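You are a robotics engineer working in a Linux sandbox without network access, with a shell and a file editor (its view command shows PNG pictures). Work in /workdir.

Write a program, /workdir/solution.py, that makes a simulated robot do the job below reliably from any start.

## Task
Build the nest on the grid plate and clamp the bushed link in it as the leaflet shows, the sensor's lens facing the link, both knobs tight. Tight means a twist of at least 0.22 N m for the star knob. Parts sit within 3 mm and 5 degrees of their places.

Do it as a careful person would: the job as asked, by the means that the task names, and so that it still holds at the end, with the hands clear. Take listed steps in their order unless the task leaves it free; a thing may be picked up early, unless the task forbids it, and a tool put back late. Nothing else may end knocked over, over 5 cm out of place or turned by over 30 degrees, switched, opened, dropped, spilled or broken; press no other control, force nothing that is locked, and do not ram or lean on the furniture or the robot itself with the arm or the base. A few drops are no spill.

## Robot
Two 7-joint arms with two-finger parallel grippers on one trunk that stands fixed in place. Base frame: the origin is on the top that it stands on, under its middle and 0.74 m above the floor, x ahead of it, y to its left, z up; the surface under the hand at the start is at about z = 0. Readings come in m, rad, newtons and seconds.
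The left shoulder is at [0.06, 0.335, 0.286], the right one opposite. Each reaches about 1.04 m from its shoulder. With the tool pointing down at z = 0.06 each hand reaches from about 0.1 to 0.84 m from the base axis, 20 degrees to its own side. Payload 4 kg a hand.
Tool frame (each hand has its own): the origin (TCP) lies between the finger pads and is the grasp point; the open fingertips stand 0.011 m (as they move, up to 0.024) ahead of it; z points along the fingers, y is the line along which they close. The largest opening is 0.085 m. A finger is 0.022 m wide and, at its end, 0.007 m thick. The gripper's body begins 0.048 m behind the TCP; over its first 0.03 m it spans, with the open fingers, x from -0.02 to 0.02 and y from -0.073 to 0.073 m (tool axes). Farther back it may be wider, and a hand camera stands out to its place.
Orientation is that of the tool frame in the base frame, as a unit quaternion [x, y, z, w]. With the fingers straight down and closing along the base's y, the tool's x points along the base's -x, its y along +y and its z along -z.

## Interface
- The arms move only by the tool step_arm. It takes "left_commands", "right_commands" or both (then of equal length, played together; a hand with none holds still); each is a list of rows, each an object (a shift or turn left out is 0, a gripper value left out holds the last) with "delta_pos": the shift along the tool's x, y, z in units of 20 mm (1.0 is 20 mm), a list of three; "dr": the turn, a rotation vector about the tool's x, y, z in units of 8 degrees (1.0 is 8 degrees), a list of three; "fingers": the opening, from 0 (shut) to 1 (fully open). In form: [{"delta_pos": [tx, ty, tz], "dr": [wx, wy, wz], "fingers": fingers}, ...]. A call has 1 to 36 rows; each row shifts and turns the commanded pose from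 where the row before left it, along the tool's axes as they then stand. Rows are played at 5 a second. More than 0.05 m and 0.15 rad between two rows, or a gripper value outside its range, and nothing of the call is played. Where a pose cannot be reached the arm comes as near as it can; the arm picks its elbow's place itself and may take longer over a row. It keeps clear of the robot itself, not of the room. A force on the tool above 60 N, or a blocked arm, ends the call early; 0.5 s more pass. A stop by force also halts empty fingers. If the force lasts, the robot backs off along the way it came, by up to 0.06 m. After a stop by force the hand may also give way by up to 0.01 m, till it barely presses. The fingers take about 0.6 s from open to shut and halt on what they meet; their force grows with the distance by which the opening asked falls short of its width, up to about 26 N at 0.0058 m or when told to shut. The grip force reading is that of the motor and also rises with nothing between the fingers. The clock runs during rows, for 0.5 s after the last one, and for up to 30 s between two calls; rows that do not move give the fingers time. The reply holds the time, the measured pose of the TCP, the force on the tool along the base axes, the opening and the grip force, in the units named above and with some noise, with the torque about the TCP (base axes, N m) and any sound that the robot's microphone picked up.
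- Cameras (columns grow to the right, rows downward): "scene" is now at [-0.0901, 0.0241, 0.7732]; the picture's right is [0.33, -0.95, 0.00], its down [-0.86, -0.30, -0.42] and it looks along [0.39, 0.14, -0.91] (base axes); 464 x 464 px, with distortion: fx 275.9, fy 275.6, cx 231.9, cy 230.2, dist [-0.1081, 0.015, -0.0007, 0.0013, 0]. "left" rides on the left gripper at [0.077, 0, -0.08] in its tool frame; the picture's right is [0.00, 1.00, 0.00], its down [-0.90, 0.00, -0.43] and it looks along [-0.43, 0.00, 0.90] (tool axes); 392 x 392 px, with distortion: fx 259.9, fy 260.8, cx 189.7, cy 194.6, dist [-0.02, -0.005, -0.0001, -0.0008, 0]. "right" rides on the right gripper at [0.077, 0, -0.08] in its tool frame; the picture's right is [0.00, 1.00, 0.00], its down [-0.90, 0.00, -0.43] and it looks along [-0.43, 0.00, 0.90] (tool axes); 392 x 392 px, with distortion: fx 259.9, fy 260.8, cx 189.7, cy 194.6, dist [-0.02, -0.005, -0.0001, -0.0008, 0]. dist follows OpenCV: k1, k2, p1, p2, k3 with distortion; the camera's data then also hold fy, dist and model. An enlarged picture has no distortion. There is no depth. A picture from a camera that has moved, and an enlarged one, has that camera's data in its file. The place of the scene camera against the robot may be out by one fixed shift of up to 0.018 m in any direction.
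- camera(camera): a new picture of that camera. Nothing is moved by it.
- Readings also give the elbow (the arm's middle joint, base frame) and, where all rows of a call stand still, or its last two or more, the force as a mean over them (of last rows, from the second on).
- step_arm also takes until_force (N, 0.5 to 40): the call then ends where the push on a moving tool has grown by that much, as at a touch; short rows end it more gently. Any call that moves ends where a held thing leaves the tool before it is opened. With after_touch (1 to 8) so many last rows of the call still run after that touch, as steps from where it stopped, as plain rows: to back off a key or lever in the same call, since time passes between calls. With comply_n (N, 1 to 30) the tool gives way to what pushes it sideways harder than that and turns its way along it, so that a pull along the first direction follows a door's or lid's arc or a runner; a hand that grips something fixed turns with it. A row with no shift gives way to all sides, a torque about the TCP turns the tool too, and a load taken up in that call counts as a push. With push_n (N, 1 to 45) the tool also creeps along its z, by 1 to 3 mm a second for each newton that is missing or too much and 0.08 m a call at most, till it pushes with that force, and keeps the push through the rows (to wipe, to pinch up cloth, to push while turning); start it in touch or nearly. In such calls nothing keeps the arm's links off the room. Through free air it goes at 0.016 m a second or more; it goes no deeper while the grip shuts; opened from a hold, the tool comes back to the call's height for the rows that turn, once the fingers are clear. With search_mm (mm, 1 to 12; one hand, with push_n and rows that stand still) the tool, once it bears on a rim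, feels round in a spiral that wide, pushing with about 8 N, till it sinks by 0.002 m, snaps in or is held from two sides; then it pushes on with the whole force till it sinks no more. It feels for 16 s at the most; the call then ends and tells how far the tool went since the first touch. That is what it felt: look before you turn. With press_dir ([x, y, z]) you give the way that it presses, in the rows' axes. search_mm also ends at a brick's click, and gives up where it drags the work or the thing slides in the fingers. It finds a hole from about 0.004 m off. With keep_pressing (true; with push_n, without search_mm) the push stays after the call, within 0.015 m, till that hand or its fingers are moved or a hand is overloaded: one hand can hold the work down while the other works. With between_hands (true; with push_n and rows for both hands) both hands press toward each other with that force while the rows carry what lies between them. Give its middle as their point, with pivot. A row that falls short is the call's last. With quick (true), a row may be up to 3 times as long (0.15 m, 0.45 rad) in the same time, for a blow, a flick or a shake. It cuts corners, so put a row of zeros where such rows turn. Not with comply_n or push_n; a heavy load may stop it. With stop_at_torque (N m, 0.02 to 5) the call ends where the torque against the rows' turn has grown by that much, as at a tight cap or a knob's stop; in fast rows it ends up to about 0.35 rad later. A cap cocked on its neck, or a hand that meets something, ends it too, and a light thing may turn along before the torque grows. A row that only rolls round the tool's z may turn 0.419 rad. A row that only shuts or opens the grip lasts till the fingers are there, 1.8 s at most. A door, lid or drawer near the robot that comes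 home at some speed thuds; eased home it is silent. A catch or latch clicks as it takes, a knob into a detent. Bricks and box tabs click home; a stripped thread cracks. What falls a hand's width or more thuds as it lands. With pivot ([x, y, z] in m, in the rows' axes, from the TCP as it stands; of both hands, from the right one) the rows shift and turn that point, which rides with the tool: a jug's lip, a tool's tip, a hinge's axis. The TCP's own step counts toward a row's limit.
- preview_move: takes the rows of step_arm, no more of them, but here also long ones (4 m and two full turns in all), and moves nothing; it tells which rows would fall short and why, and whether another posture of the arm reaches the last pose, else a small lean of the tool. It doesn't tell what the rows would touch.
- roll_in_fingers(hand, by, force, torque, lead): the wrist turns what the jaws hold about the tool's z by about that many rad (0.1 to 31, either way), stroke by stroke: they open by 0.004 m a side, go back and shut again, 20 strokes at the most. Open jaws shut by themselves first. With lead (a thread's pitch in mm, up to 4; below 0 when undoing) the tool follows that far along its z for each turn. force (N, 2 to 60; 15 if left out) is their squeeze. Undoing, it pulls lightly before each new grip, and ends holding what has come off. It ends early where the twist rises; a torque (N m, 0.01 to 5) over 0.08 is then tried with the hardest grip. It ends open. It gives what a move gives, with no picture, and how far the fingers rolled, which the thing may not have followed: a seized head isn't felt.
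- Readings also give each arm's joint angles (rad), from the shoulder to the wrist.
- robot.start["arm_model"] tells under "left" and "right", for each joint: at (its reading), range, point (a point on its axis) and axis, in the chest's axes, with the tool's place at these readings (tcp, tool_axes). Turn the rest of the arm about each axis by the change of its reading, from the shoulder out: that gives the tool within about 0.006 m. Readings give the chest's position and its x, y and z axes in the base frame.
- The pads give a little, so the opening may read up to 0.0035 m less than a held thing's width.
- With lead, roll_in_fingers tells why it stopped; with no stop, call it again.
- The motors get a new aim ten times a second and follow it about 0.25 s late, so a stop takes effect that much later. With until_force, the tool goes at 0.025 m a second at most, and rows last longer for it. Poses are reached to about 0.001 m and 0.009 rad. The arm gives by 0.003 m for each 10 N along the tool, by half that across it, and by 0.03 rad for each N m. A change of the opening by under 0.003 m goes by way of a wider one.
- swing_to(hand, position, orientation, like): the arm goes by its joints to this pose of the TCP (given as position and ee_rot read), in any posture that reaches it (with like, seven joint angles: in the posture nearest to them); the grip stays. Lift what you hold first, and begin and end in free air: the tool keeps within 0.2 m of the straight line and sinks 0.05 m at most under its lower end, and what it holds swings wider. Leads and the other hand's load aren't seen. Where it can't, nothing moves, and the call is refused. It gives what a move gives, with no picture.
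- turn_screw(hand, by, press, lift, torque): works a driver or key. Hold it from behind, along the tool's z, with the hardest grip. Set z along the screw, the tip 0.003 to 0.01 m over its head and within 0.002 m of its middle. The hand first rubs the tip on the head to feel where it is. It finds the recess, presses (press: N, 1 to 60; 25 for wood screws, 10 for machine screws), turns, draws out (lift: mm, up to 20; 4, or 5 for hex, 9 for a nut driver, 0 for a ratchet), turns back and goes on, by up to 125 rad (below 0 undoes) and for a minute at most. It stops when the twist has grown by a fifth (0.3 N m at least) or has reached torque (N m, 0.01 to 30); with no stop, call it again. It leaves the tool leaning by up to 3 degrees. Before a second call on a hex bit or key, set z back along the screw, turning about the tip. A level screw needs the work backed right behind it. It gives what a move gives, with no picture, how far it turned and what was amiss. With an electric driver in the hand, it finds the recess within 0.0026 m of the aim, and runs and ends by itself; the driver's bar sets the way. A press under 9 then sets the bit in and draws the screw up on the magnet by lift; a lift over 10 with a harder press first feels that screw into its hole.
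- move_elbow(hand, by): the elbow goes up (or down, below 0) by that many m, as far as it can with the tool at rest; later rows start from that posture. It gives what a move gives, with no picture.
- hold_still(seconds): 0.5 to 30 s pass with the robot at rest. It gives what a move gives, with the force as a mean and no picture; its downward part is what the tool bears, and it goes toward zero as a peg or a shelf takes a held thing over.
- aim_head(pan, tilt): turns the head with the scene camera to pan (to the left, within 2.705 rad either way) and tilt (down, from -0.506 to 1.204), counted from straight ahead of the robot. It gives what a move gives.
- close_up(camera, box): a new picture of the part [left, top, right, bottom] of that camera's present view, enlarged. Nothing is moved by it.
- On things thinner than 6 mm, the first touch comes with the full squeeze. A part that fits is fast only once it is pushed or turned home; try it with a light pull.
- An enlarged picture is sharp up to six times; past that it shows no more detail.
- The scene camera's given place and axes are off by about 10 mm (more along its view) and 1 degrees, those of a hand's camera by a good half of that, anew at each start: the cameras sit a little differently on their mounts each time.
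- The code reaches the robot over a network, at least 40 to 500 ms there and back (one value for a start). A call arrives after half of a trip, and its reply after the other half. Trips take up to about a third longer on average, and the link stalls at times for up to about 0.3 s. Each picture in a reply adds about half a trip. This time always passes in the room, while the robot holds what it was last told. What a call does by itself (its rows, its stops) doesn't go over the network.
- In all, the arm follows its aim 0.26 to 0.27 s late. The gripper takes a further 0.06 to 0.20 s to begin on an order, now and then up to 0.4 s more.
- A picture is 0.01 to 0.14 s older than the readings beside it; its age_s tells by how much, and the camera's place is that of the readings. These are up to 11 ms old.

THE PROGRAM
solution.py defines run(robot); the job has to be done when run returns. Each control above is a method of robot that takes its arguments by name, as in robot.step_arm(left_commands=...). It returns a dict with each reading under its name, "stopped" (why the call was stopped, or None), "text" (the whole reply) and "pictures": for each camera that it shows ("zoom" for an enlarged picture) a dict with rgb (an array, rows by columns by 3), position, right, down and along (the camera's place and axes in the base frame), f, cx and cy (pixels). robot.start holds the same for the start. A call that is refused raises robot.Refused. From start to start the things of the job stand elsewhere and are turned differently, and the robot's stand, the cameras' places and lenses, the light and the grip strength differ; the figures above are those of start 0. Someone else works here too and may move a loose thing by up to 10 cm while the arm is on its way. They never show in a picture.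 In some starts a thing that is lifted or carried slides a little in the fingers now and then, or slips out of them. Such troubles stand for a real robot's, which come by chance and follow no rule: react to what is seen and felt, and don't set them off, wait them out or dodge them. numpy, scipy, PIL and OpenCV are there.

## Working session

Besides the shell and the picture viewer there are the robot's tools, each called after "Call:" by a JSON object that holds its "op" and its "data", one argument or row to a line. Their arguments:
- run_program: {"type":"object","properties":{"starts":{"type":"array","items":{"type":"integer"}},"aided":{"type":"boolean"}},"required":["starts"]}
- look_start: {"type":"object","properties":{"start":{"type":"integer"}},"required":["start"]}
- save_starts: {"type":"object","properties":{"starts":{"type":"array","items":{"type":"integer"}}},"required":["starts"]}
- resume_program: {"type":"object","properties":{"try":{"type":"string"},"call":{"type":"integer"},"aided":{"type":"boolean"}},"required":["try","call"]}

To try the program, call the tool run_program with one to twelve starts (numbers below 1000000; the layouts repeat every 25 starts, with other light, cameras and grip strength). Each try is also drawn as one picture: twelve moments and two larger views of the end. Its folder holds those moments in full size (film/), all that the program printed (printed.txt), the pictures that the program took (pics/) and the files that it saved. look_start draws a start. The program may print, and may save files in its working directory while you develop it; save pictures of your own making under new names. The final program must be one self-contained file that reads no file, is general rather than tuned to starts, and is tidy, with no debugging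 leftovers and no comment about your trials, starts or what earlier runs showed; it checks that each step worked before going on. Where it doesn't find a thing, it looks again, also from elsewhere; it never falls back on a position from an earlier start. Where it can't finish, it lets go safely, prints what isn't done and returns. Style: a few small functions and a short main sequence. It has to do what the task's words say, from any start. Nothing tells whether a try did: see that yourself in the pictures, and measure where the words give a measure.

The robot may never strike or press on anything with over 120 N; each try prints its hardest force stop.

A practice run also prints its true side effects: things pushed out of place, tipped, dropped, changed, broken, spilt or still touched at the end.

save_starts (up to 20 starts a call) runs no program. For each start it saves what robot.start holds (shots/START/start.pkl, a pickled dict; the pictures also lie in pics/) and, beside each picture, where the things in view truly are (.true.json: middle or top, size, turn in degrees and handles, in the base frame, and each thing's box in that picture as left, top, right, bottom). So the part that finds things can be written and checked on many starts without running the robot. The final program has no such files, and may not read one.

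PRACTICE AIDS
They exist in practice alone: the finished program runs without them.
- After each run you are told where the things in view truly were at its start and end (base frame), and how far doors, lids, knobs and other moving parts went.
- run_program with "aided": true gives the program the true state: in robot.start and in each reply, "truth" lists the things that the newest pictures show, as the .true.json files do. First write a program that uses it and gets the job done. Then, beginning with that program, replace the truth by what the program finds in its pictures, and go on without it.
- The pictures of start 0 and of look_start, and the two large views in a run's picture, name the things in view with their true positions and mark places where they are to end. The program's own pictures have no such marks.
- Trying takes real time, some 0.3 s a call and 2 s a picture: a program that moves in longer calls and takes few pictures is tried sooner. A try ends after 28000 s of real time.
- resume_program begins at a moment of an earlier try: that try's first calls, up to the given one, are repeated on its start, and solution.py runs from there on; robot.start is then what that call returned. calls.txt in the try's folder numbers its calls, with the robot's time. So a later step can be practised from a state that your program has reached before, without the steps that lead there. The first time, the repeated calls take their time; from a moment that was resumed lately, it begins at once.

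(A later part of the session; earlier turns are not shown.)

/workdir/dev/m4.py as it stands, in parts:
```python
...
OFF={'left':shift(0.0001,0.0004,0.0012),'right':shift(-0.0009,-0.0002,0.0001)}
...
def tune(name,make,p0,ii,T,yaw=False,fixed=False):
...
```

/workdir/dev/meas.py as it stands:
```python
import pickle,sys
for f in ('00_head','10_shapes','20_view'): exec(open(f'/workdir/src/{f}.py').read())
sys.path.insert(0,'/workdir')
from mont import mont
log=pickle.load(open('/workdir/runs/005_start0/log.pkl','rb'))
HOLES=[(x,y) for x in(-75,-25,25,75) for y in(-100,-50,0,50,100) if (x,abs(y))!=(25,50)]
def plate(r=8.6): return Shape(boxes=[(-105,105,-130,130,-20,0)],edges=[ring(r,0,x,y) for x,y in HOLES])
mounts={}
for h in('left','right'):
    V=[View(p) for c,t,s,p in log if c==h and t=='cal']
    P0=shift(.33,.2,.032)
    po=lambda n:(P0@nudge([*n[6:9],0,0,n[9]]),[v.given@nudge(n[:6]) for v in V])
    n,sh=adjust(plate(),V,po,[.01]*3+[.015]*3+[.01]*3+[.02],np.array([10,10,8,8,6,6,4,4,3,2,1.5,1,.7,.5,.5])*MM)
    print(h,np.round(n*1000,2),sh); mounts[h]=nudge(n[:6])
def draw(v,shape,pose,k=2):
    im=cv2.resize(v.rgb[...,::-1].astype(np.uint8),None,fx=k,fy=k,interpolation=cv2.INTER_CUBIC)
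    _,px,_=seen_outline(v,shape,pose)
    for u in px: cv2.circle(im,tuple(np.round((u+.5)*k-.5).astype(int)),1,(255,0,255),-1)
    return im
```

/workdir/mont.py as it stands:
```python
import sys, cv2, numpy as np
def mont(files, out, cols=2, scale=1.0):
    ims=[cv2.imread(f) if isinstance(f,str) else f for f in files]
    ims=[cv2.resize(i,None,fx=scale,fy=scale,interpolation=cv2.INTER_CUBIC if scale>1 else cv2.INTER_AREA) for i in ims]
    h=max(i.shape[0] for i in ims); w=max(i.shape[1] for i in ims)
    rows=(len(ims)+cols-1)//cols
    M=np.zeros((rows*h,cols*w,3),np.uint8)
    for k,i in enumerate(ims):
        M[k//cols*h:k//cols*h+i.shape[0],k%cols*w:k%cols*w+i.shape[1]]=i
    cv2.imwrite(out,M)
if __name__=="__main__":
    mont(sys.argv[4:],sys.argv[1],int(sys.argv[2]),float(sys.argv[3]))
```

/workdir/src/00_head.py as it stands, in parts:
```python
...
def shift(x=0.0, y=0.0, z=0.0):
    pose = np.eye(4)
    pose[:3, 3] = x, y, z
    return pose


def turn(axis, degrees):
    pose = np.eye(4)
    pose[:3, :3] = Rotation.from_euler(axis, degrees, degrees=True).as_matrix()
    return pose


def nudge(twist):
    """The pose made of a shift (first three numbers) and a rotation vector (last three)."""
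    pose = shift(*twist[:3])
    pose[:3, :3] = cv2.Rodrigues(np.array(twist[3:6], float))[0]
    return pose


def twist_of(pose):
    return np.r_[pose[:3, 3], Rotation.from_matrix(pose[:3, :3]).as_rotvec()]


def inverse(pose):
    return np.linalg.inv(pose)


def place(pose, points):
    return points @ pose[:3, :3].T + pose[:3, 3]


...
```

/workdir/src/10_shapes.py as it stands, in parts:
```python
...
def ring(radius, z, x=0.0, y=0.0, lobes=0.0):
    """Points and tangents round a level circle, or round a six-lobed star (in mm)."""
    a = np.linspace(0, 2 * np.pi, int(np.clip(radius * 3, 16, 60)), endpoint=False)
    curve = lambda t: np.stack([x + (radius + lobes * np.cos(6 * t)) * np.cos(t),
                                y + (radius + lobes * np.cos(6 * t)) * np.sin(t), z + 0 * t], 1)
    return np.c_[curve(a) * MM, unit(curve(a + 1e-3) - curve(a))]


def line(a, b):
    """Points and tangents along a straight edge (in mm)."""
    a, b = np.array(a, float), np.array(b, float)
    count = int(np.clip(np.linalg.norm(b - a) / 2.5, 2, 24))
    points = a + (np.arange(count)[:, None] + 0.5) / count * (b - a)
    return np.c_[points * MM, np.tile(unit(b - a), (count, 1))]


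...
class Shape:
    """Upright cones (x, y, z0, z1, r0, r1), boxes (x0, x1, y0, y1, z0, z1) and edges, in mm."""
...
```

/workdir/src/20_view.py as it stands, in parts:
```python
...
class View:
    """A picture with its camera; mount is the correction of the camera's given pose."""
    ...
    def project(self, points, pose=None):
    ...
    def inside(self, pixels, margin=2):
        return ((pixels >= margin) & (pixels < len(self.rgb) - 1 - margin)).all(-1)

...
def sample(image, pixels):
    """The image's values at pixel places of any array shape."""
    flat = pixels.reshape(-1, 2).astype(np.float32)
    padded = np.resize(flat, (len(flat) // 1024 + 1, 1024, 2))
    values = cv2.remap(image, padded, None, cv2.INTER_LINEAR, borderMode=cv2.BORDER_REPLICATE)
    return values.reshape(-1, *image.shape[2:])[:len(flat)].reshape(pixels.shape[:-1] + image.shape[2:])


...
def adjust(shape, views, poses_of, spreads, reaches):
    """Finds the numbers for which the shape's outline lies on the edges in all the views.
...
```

View /workdir/v/a.png

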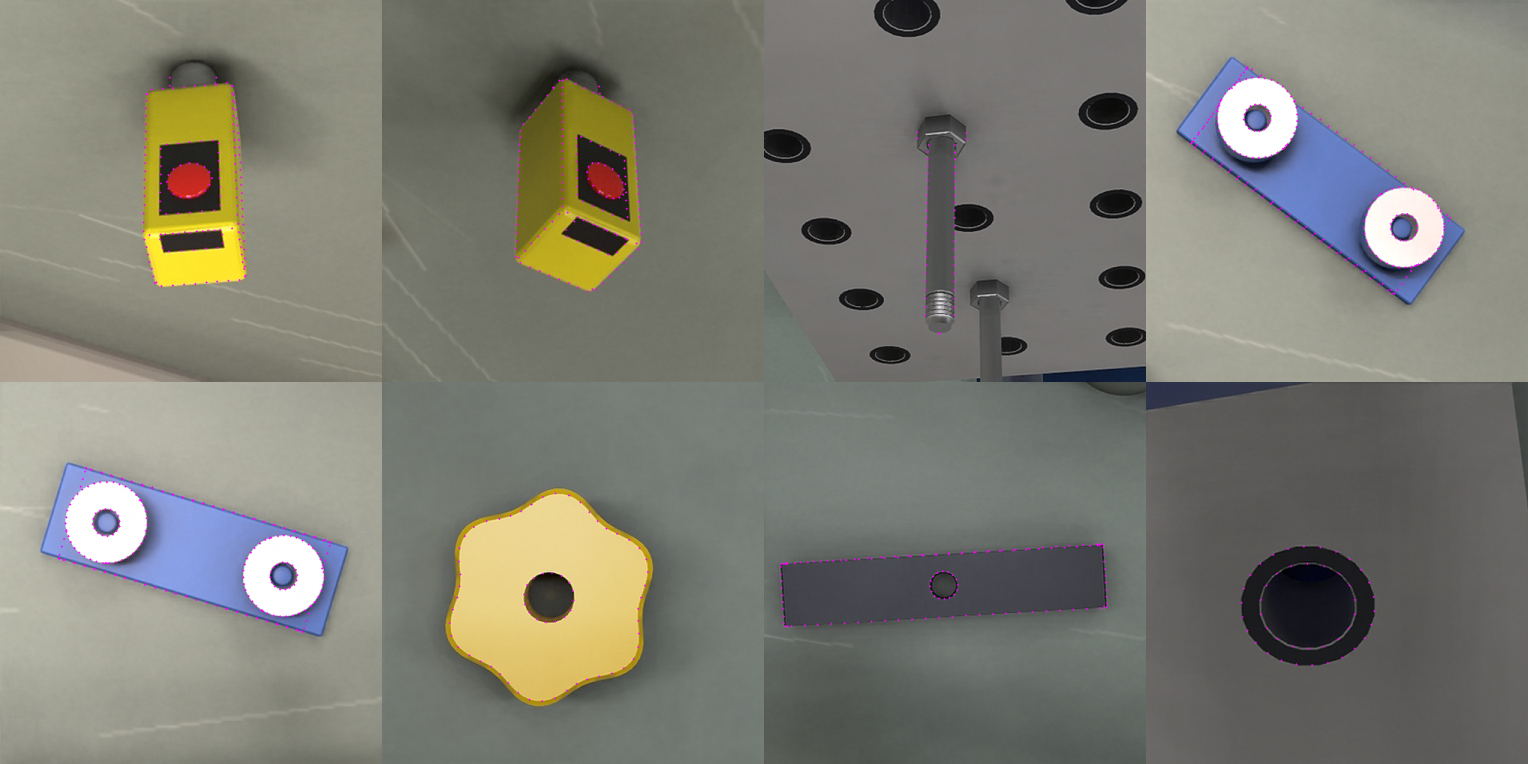

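```bash
cd /workdir; cat > dev/m5.py <<'EOF'
__name__='x'
exec(open('/workdir/dev/m4.py').read())
def link(rh,rb,re,rp,ze,za,w0,w1,tw,tl,zt):
    return Shape([(0,0,0,34,rh,rh),(100,0,0,ze,re,re),(-100,0,0,ze,re,re)],[(-85,85,-9,9,0,za),(-tw,tw,-tl,0,0,zt)],
      edges=[ring(rh,34),ring(rb,34),ring(rh,0)]+[ring(r,z,x) for x in(-100,100) for r,z in((re,ze),(rp,ze),(re,0))]+[line((s*24,t*w0,z),(s*84,t*w1,z)) for s in(-1,1) for t in(-1,1) for z in(za,0)]+[line((s*tw,-24,z),(s*tw,-tl+8,z)) for s in(-1,1) for z in(0,zt)]+[line((-4,-tl,z),(4,-tl,z)) for z in (0,zt)])
T=shift(.185,-.186)@turn('z',-103)@shift(0,.020)
ims=tune('link',link,dict(rh=24,rb=14.3,re=17,rp=7.3,ze=20,za=16,w0=14,w1=10,tw=12,tl=64,zt=16),[27,28,29,30],T,True)
def ortho(i,T,xr,yr,res):
    c,t,s,p=log[i]; v=View(p,mounts[c]); X,Y=np.meshgrid(np.arange(*xr,res),np.arange(*yr,res))
    im=sample(v.rgb,v.project(place(OFF[c]@T,np.stack([X,Y,0*X],-1)*MM)))[...,::-1].astype(np.uint8).copy()
    for x in range(xr[0],xr[1],10): cv2.line(im,(int((x-xr[0])/res),0),(int((x-xr[0])/res),im.shape[0] if x%50==0 else 8),(0,0,255))
    for y in range(yr[0],yr[1],10): cv2.line(im,(0,int((y-yr[0])/res)),(im.shape[1] if y%50==0 else 8,int((y-yr[0])/res)),(0,0,255))
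    return im
ims+=[ortho(1,shift(.33,.2,.032),(-150,150),(-170,170),.66),ortho(1,shift(.33,.2,.012),(-150,150),(-170,170),.66),ortho(11,shift(.4757,.486,.003)@turn('z',-107),(-60,60),(-30,30),.25),ortho(34,turn('y',0)@shift(.35,.35,.3)@turn('x',90),(-120,120),(-50,280),.65)]
mont(ims,'/workdir/v/a.png',4,.75)
im=ortho(33,shift(.35,.35,.3)@turn('x',90),(-100,100),(-50,200),.3); mont([ortho(32,shift(.35,.35,.3)@turn('x',90),(-100,100),(-50,200),.3),im],'/workdir/v/b.png',2,1)
im=cv2.imread('/workdir/v/b.png'); cv2.imwrite('/workdir/v/b.png',(255*(im/255)**.55).astype(np.uint8))
EOF
python3 dev/m5.py
```

```text
left [ -3.21   7.58 -11.29   0.02   7.34   2.76   0.1    0.37   1.06   1.77] 0.9007756607032823
right [ 3.03 -3.8   0.56  2.83  3.04 -0.99 -0.92 -0.27  0.25  1.6 ] 0.959463653372633
link {'rh': 24.0, 'rb': 14.4, 're': 16.9, 'rp': 7.0, 'ze': 15.8, 'za': 14.7, 'w0': 13.9, 'w1': 10.8, 'tw': 11.7, 'tl': 62.9, 'zt': 15.0, 'dx': -0.1, 'dy': 0.5, 'yaw': 0.0}
```

View /workdir/v/a.png

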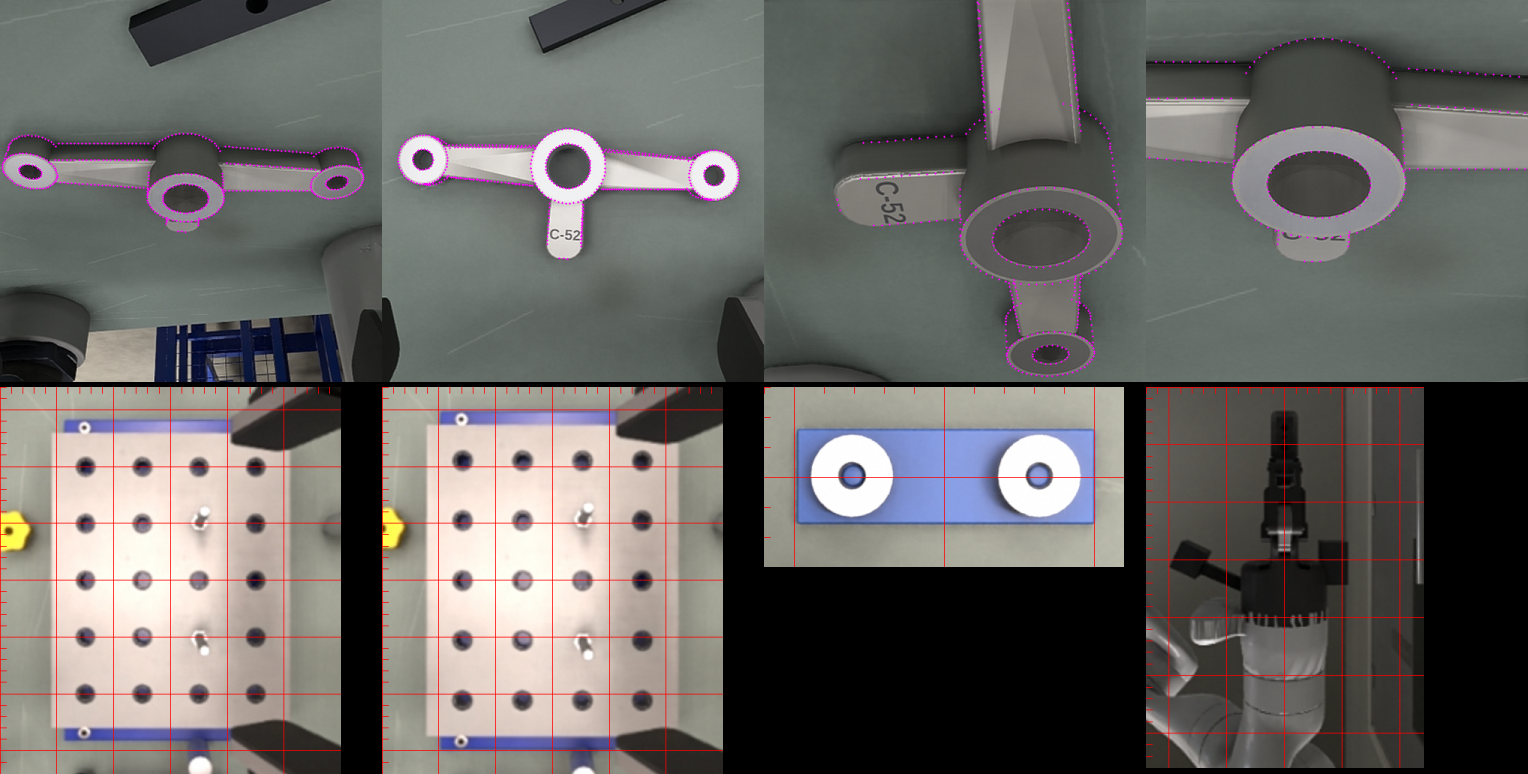

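View /workdir/v/b.png

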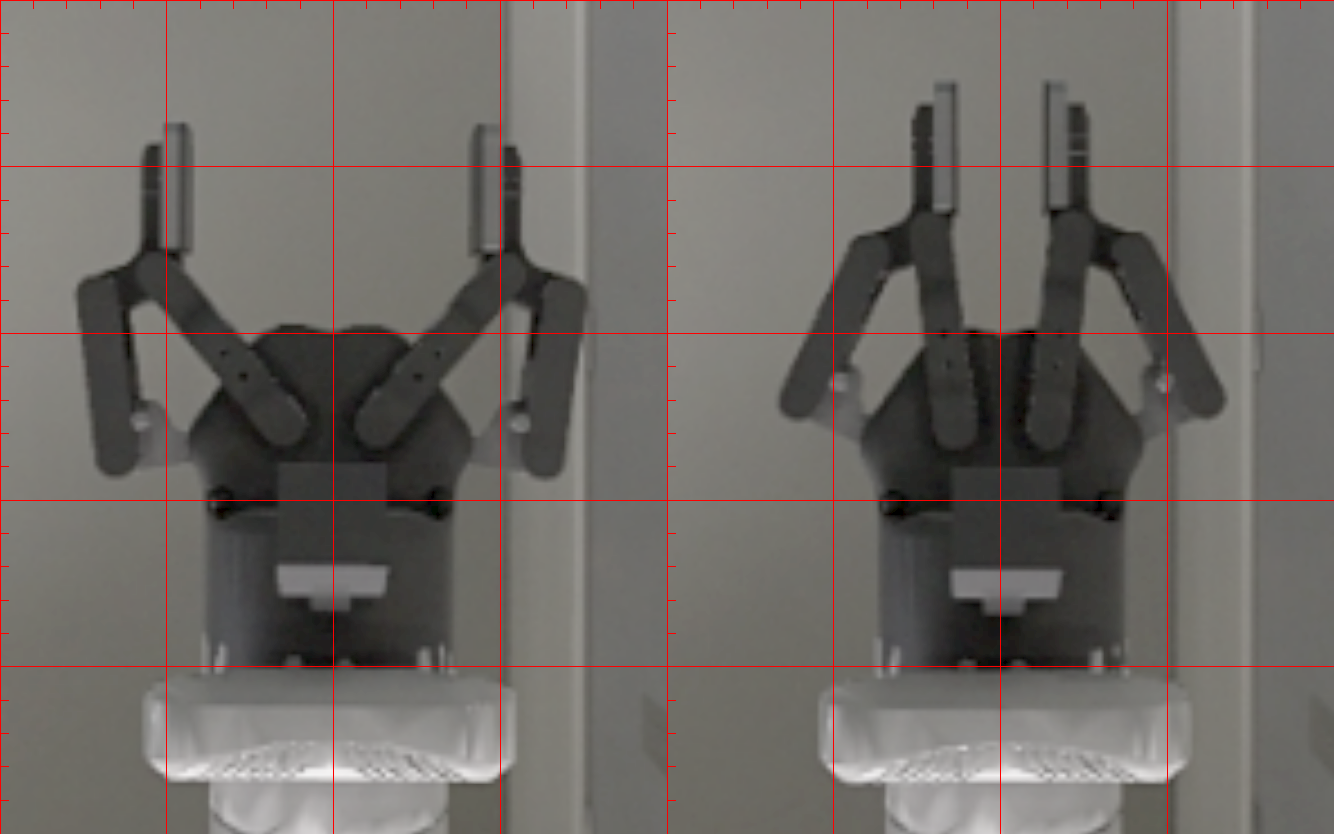

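```bash
cd /workdir; cat > dev/m6.py <<'EOF'
__name__='x'
exec(open('/workdir/dev/m4.py').read())
def ortho(v,T,xr,yr,res):
    X,Y=np.meshgrid(np.arange(*xr,res),np.arange(*yr,res)); P=place(T,np.stack([X,Y,0*X],-1)*MM)
    im=sample(v.rgb,v.project(P))[...,::-1]; im=(255*(im/255)**.7*v.inside(v.project(P))[...,None]).astype(np.uint8).copy()
    for x in range(xr[0],xr[1],50): cv2.line(im,(int((x-xr[0])/res),0),(int((x-xr[0])/res),im.shape[0] if x%100==0 else 8),(0,0,255)); cv2.putText(im,str(x),(int((x-xr[0])/res),20),0,.35,(0,255,255))
    for y in range(yr[0],yr[1],50): cv2.line(im,(0,int((y-yr[0])/res)),(im.shape[1] if y%100==0 else 8,int((y-yr[0])/res)),(0,0,255)); cv2.putText(im,str(y),(0,int((y-yr[0])/res)),0,.35,(0,255,255))
    return im
V=lambda i:View(log[i][3],mounts[log[i][0]])
print(V(31).eye,V(16).eye)
ims=[ortho(V(31),turn('x',90),(-250,250),(-50,700),1.3),ortho(V(16),np.eye(4),(400,850),(100,600),1),]
T=shift(.619,.175)@turn('z',-3)
ims.append(ortho(V(16),T@shift(0,.21,0)@turn('x',90),(-150,150),(-50,350),.7))
mont(ims,'/workdir/v/a.png',3,1)
EOF
python3 dev/m6.py
```

```text
left [ -3.21   7.58 -11.29   0.02   7.34   2.76   0.1    0.37   1.06   1.77] 0.9007756607032823
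right [ 3.03 -3.8   0.56  2.83  3.04 -0.99 -0.92 -0.27  0.25  1.6 ] 0.959463653372633
[ 0.35835248 -0.15262964  0.39272664] [0.52037326 0.60523219 0.33036866]
```

View /workdir/v/a.png

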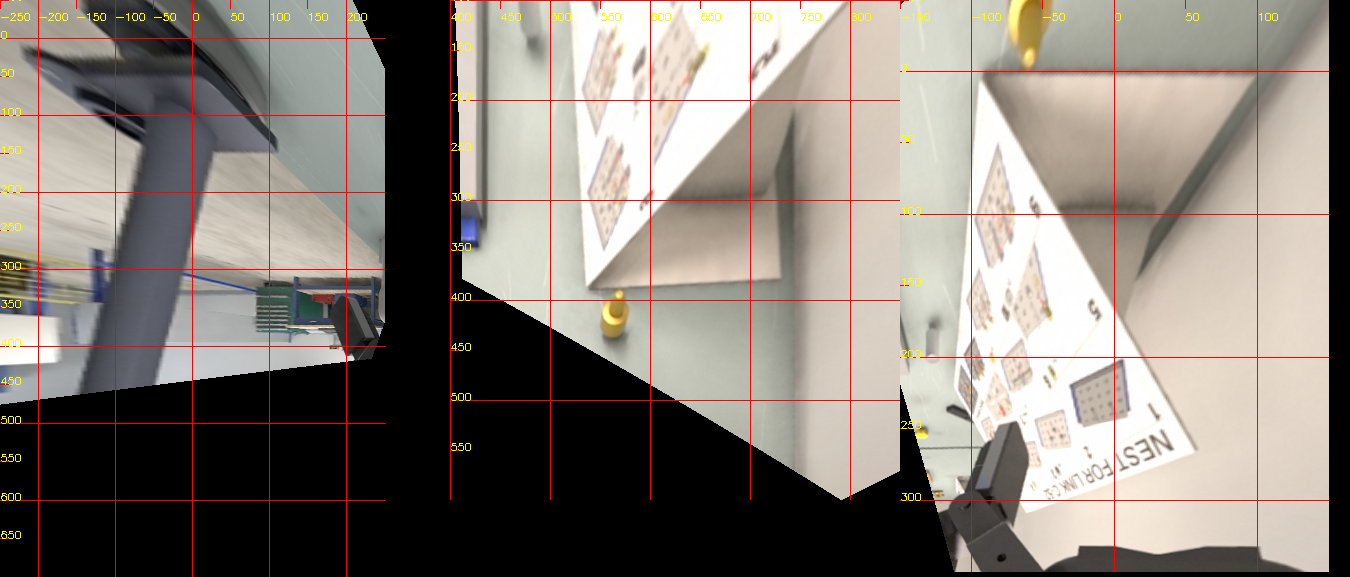

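```bash
cd /workdir; cat > dev/m7.py <<'EOF'
exec(open('/workdir/dev/meas.py').read())
import glob
def tool(s,h):
    T=shift(*s[h+'_position']); T[:3,:3]=Rotation.from_quat(s[h+'_ee_rot']).as_matrix(); return T
N=shift(.077,0,-.08); N[:3,:3]=np.array([[0,1,0],[-.903,0,-.43],[-.43,0,.903]]).T
def tw(s,h,p):
    M=inverse(tool(s,h))@View(p).given; return np.r_[M[:3,3]*1000,Rotation.from_matrix(M[:3,:3]@N[:3,:3].T).as_rotvec()*1000]
log4=pickle.load(open('/workdir/runs/004_start0/log.pkl','rb'))
for nm,L in(('swing',[(c,s,p) for c,t,s,p in log]),('step',log4)):
    A=np.array([tw(s,c,p) for c,s,p in L]); print(nm,A.mean(0).round(2),A.std(0).round(2))
A=np.array([tw(S,h,S['pictures'][h]) for S in [pickle.load(open(f'/workdir/shots/{s}/start.pkl','rb')) for s in range(20)] for h in('left','right')]); print(A.mean(0).round(2),A.std(0).round(2))
EOF
python3 dev/m7.py
```

```text
left [ -3.21   7.58 -11.29   0.02   7.34   2.76   0.1    0.37   1.06   1.77] 0.9007756607032823
right [ 3.03 -3.8   0.56  2.83  3.04 -0.99 -0.92 -0.27  0.25  1.6 ] 0.959463653372633
swing [ 7.72e+01  2.20e-01 -8.02e+01 -1.70e-01 -3.60e-01 -1.00e-02] [0.49 0.56 0.65 0.91 1.11 1.3 ]
step [ 7.746e+01  3.000e-02 -7.987e+01 -2.500e-01 -3.200e-01  1.100e-01] [0.68 0.7  0.94 2.42 1.46 1.04]
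[ 7.698e+01  1.000e-01 -8.017e+01  2.600e-01 -4.200e-01 -4.000e-02] [0.52 0.45 0.71 0.99 0.83 0.89]
```

```bash
cd /workdir; cat >> dev/m7.py <<'EOF'
np.set_printoptions(suppress=True,linewidth=150)
for h in('left','right'):
  for c,t,s,p in log:
    if c==h and t=='cal':
        T=tool(s,c); M=T[:3,3]-(View(p).given[:3,3]-T[:3,:3]@[.077,0,-.08])
        print(c,tw(s,c,p).round(1),(M*1000).round(1))
for S in [pickle.load(open(f'/workdir/shots/{s}/start.pkl','rb')) for s in range(6)]: print([tw(S,h,S['pictures'][h]).round(1) for h in('left','right')])
EOF
python3 dev/m7.py | tail -n +6
```

```text
left [ 77.    0.6 -81.1  -1.5   0.7   0.1] [ 0.  -0.6 -1.1]
left [ 77.9   0.  -80.2  -0.9  -0.7  -1.3] [ 0.7 -0.  -0.6]
left [ 77.6   1.1 -80.8   0.2  -0.2  -1. ] [-0.7 -1.  -0.9]
left [ 77.7  -0.4 -80.9   0.3  -0.3  -0.9] [ 0.  -0.8 -0.9]
left [ 77.5  -0.2 -81.    1.3  -0.4  -1.6] [-0.3 -0.1 -1. ]
left [ 77.3   0.2 -80.8  -1.8   0.    0.5] [ 0.3  0.2 -0.8]
right [ 77.6  -0.6 -80.1  -0.7   0.2  -0.4] [ 0.6  0.6 -0.1]
right [ 77.6   0.9 -79.6  -0.1  -2.4  -0.5] [1.1 0.1 0.4]
right [ 76.7   0.8 -79.4   0.7  -1.3   0.5] [0.8 0.2 0.6]
right [ 76.6  -0.6 -79.8   0.3  -0.5   1.1] [0.6 0.3 0.3]
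right [ 77.2  -0.9 -80.1  -0.3   1.   -0.4] [ 0.8  0.5 -0.1]
[array([ 77.4,   0.4, -80.7,  -0.5,  -0.3,  -0. ]), array([ 77.7,   0.1, -79.8,   0.8,   0.6,   0.3])]
[array([ 76.7,  -0.1, -80.8,   0. ,  -0.1,   0.5]), array([ 78. ,  -0.2, -79.5,   0.1,  -0. ,   0.4])]
[array([ 77. ,  -0.2, -81. ,  -0.1,  -0.4,  -0.2]), array([ 76.1,   0.3, -79.6,  -0.2,  -0.3,   0.3])]
[array([ 76.7,   0.2, -80.9,   0.9,   0.7,   0.5]), array([ 77.8,   0.6, -79.4,   1.9,   2.2,   0.7])]
[array([ 77. ,  -0.1, -81.1,  -1.6,  -1.3,  -0.4]), array([ 76.2,  -0.3, -79.4,  -2.3,  -1.6,  -0.2])]
[array([ 76.7,  -0.4, -81. ,   0.2,   0.6,  -0.3]), array([ 75.9,  -0.2, -79.4,   1.8,  -1. ,  -0.5])]
```

```bash
cd /workdir; cat > dev/m8.py <<'EOF'
exec(open('/workdir/dev/meas.py').read())
np.set_printoptions(suppress=True,linewidth=150)
def tool(s,h):
    T=shift(*s[h+'_position']); T[:3,:3]=Rotation.from_quat(s[h+'_ee_rot']).as_matrix(); return T
N=shift(.077,0,-.08); N[:3,:3]=Rotation.from_matrix(np.array([[0,1,0],[-.903,0,-.43],[-.43,0,.903]]).T).as_matrix()
log4=pickle.load(open('/workdir/runs/004_start0/log.pkl','rb'))
for h in('left','right'):
  for mode in('cam','tool','mix'):
    L=[(s,p) for c,t,s,p in log if c==h and t=='cal']+[(s,p) for c,s,p in log4 if c==h and 'dist' in p]
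    V=[View(p,mounts[h]) for s,p in L]
    for v,(s,p) in zip(V,L):
        if mode=='tool': v.given=tool(s,h)@N
        if mode=='mix': v.given[:3,3]=tool(s,h)[:3,3]+v.given[:3,:3]@N[:3,:3].T@N[:3,3]
    po=lambda n:(P0@nudge([*n[6:9],0,0,n[9]]),[v.given@mounts[h]@nudge(n[:6]) for v in V])
    n,sh=adjust(plate(8.8),V,po,[.01]*3+[.015]*3+[.01]*3+[.02],np.array([3,2,2,1.5,1,.7,.5,.5,.5,.5])*MM)
    P,C=po(n); E=[]
    for v,c,(s,p) in zip(V,C,L):
        v.pose=c
        Q,_=fit(plate(8.8),P,[v],[.003]*3+[0,0,.01],COARSE[2:]); E.append(twist_of(inverse(P0)@Q)[[0,1,2,5]]*1000)
    E=np.array(E); k=6 if h=='left' else 5
    print(h,mode,np.round(twist_of(mounts[h]@nudge(n[:6]))*1000,2),np.round(n[6:]*1000,2),round(sh,2),'swing',E[:k].std(0).round(2),'step',E[k:].std(0).round(2))
EOF
python3 dev/m8.py
```

```text
left [ -3.21   7.58 -11.29   0.02   7.34   2.76   0.1    0.37   1.06   1.77] 0.9007756607032823
right [ 3.03 -3.8   0.56  2.83  3.04 -0.99 -0.92 -0.27  0.25  1.6 ] 0.959463653372633
left cam [ -3.21   7.75 -11.94   0.05   7.53   1.61] [0.07 0.37 1.43 2.94] 0.85 swing [0.23 0.1  0.33 0.42] step [0.1  0.11 0.18 0.31]
left tool [ -1.87   7.74 -12.31   1.4    2.91  10.09] [-0.07 -0.05  0.88 -6.44] 0.83 swing [0.17 0.22 0.2  0.83] step [0.14 0.41 0.2  0.73]
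left mix [ -2.14   7.32 -11.67   0.62   3.98   8.62] [-0.07  0.01  0.14 -4.7 ] 0.84 swing [0.17 0.13 0.19 0.36] step [0.11 0.21 0.13 0.58]
right cam [ 3.68 -4.    0.79  2.17  0.42  5.06] [-0.85 -0.18 -0.05 -4.75] 0.91 swing [0.07 0.11 0.1  0.34] step [0.24 0.19 0.19 0.5 ]
right tool [ 3.22 -3.86  1.05  2.4   2.45  0.63] [-0.01  0.02  0.02 -0.18] 0.89 swing [0.15 0.17 0.17 0.63] step [0.29 0.18 0.46 1.71]
right mix [ 3.64 -3.56  1.    3.78  0.88  0.17] [0.05 0.2  0.04 0.1 ] 0.9 swing [0.13 0.1  0.18 0.33] step [0.15 0.25 0.43 0.51]
```

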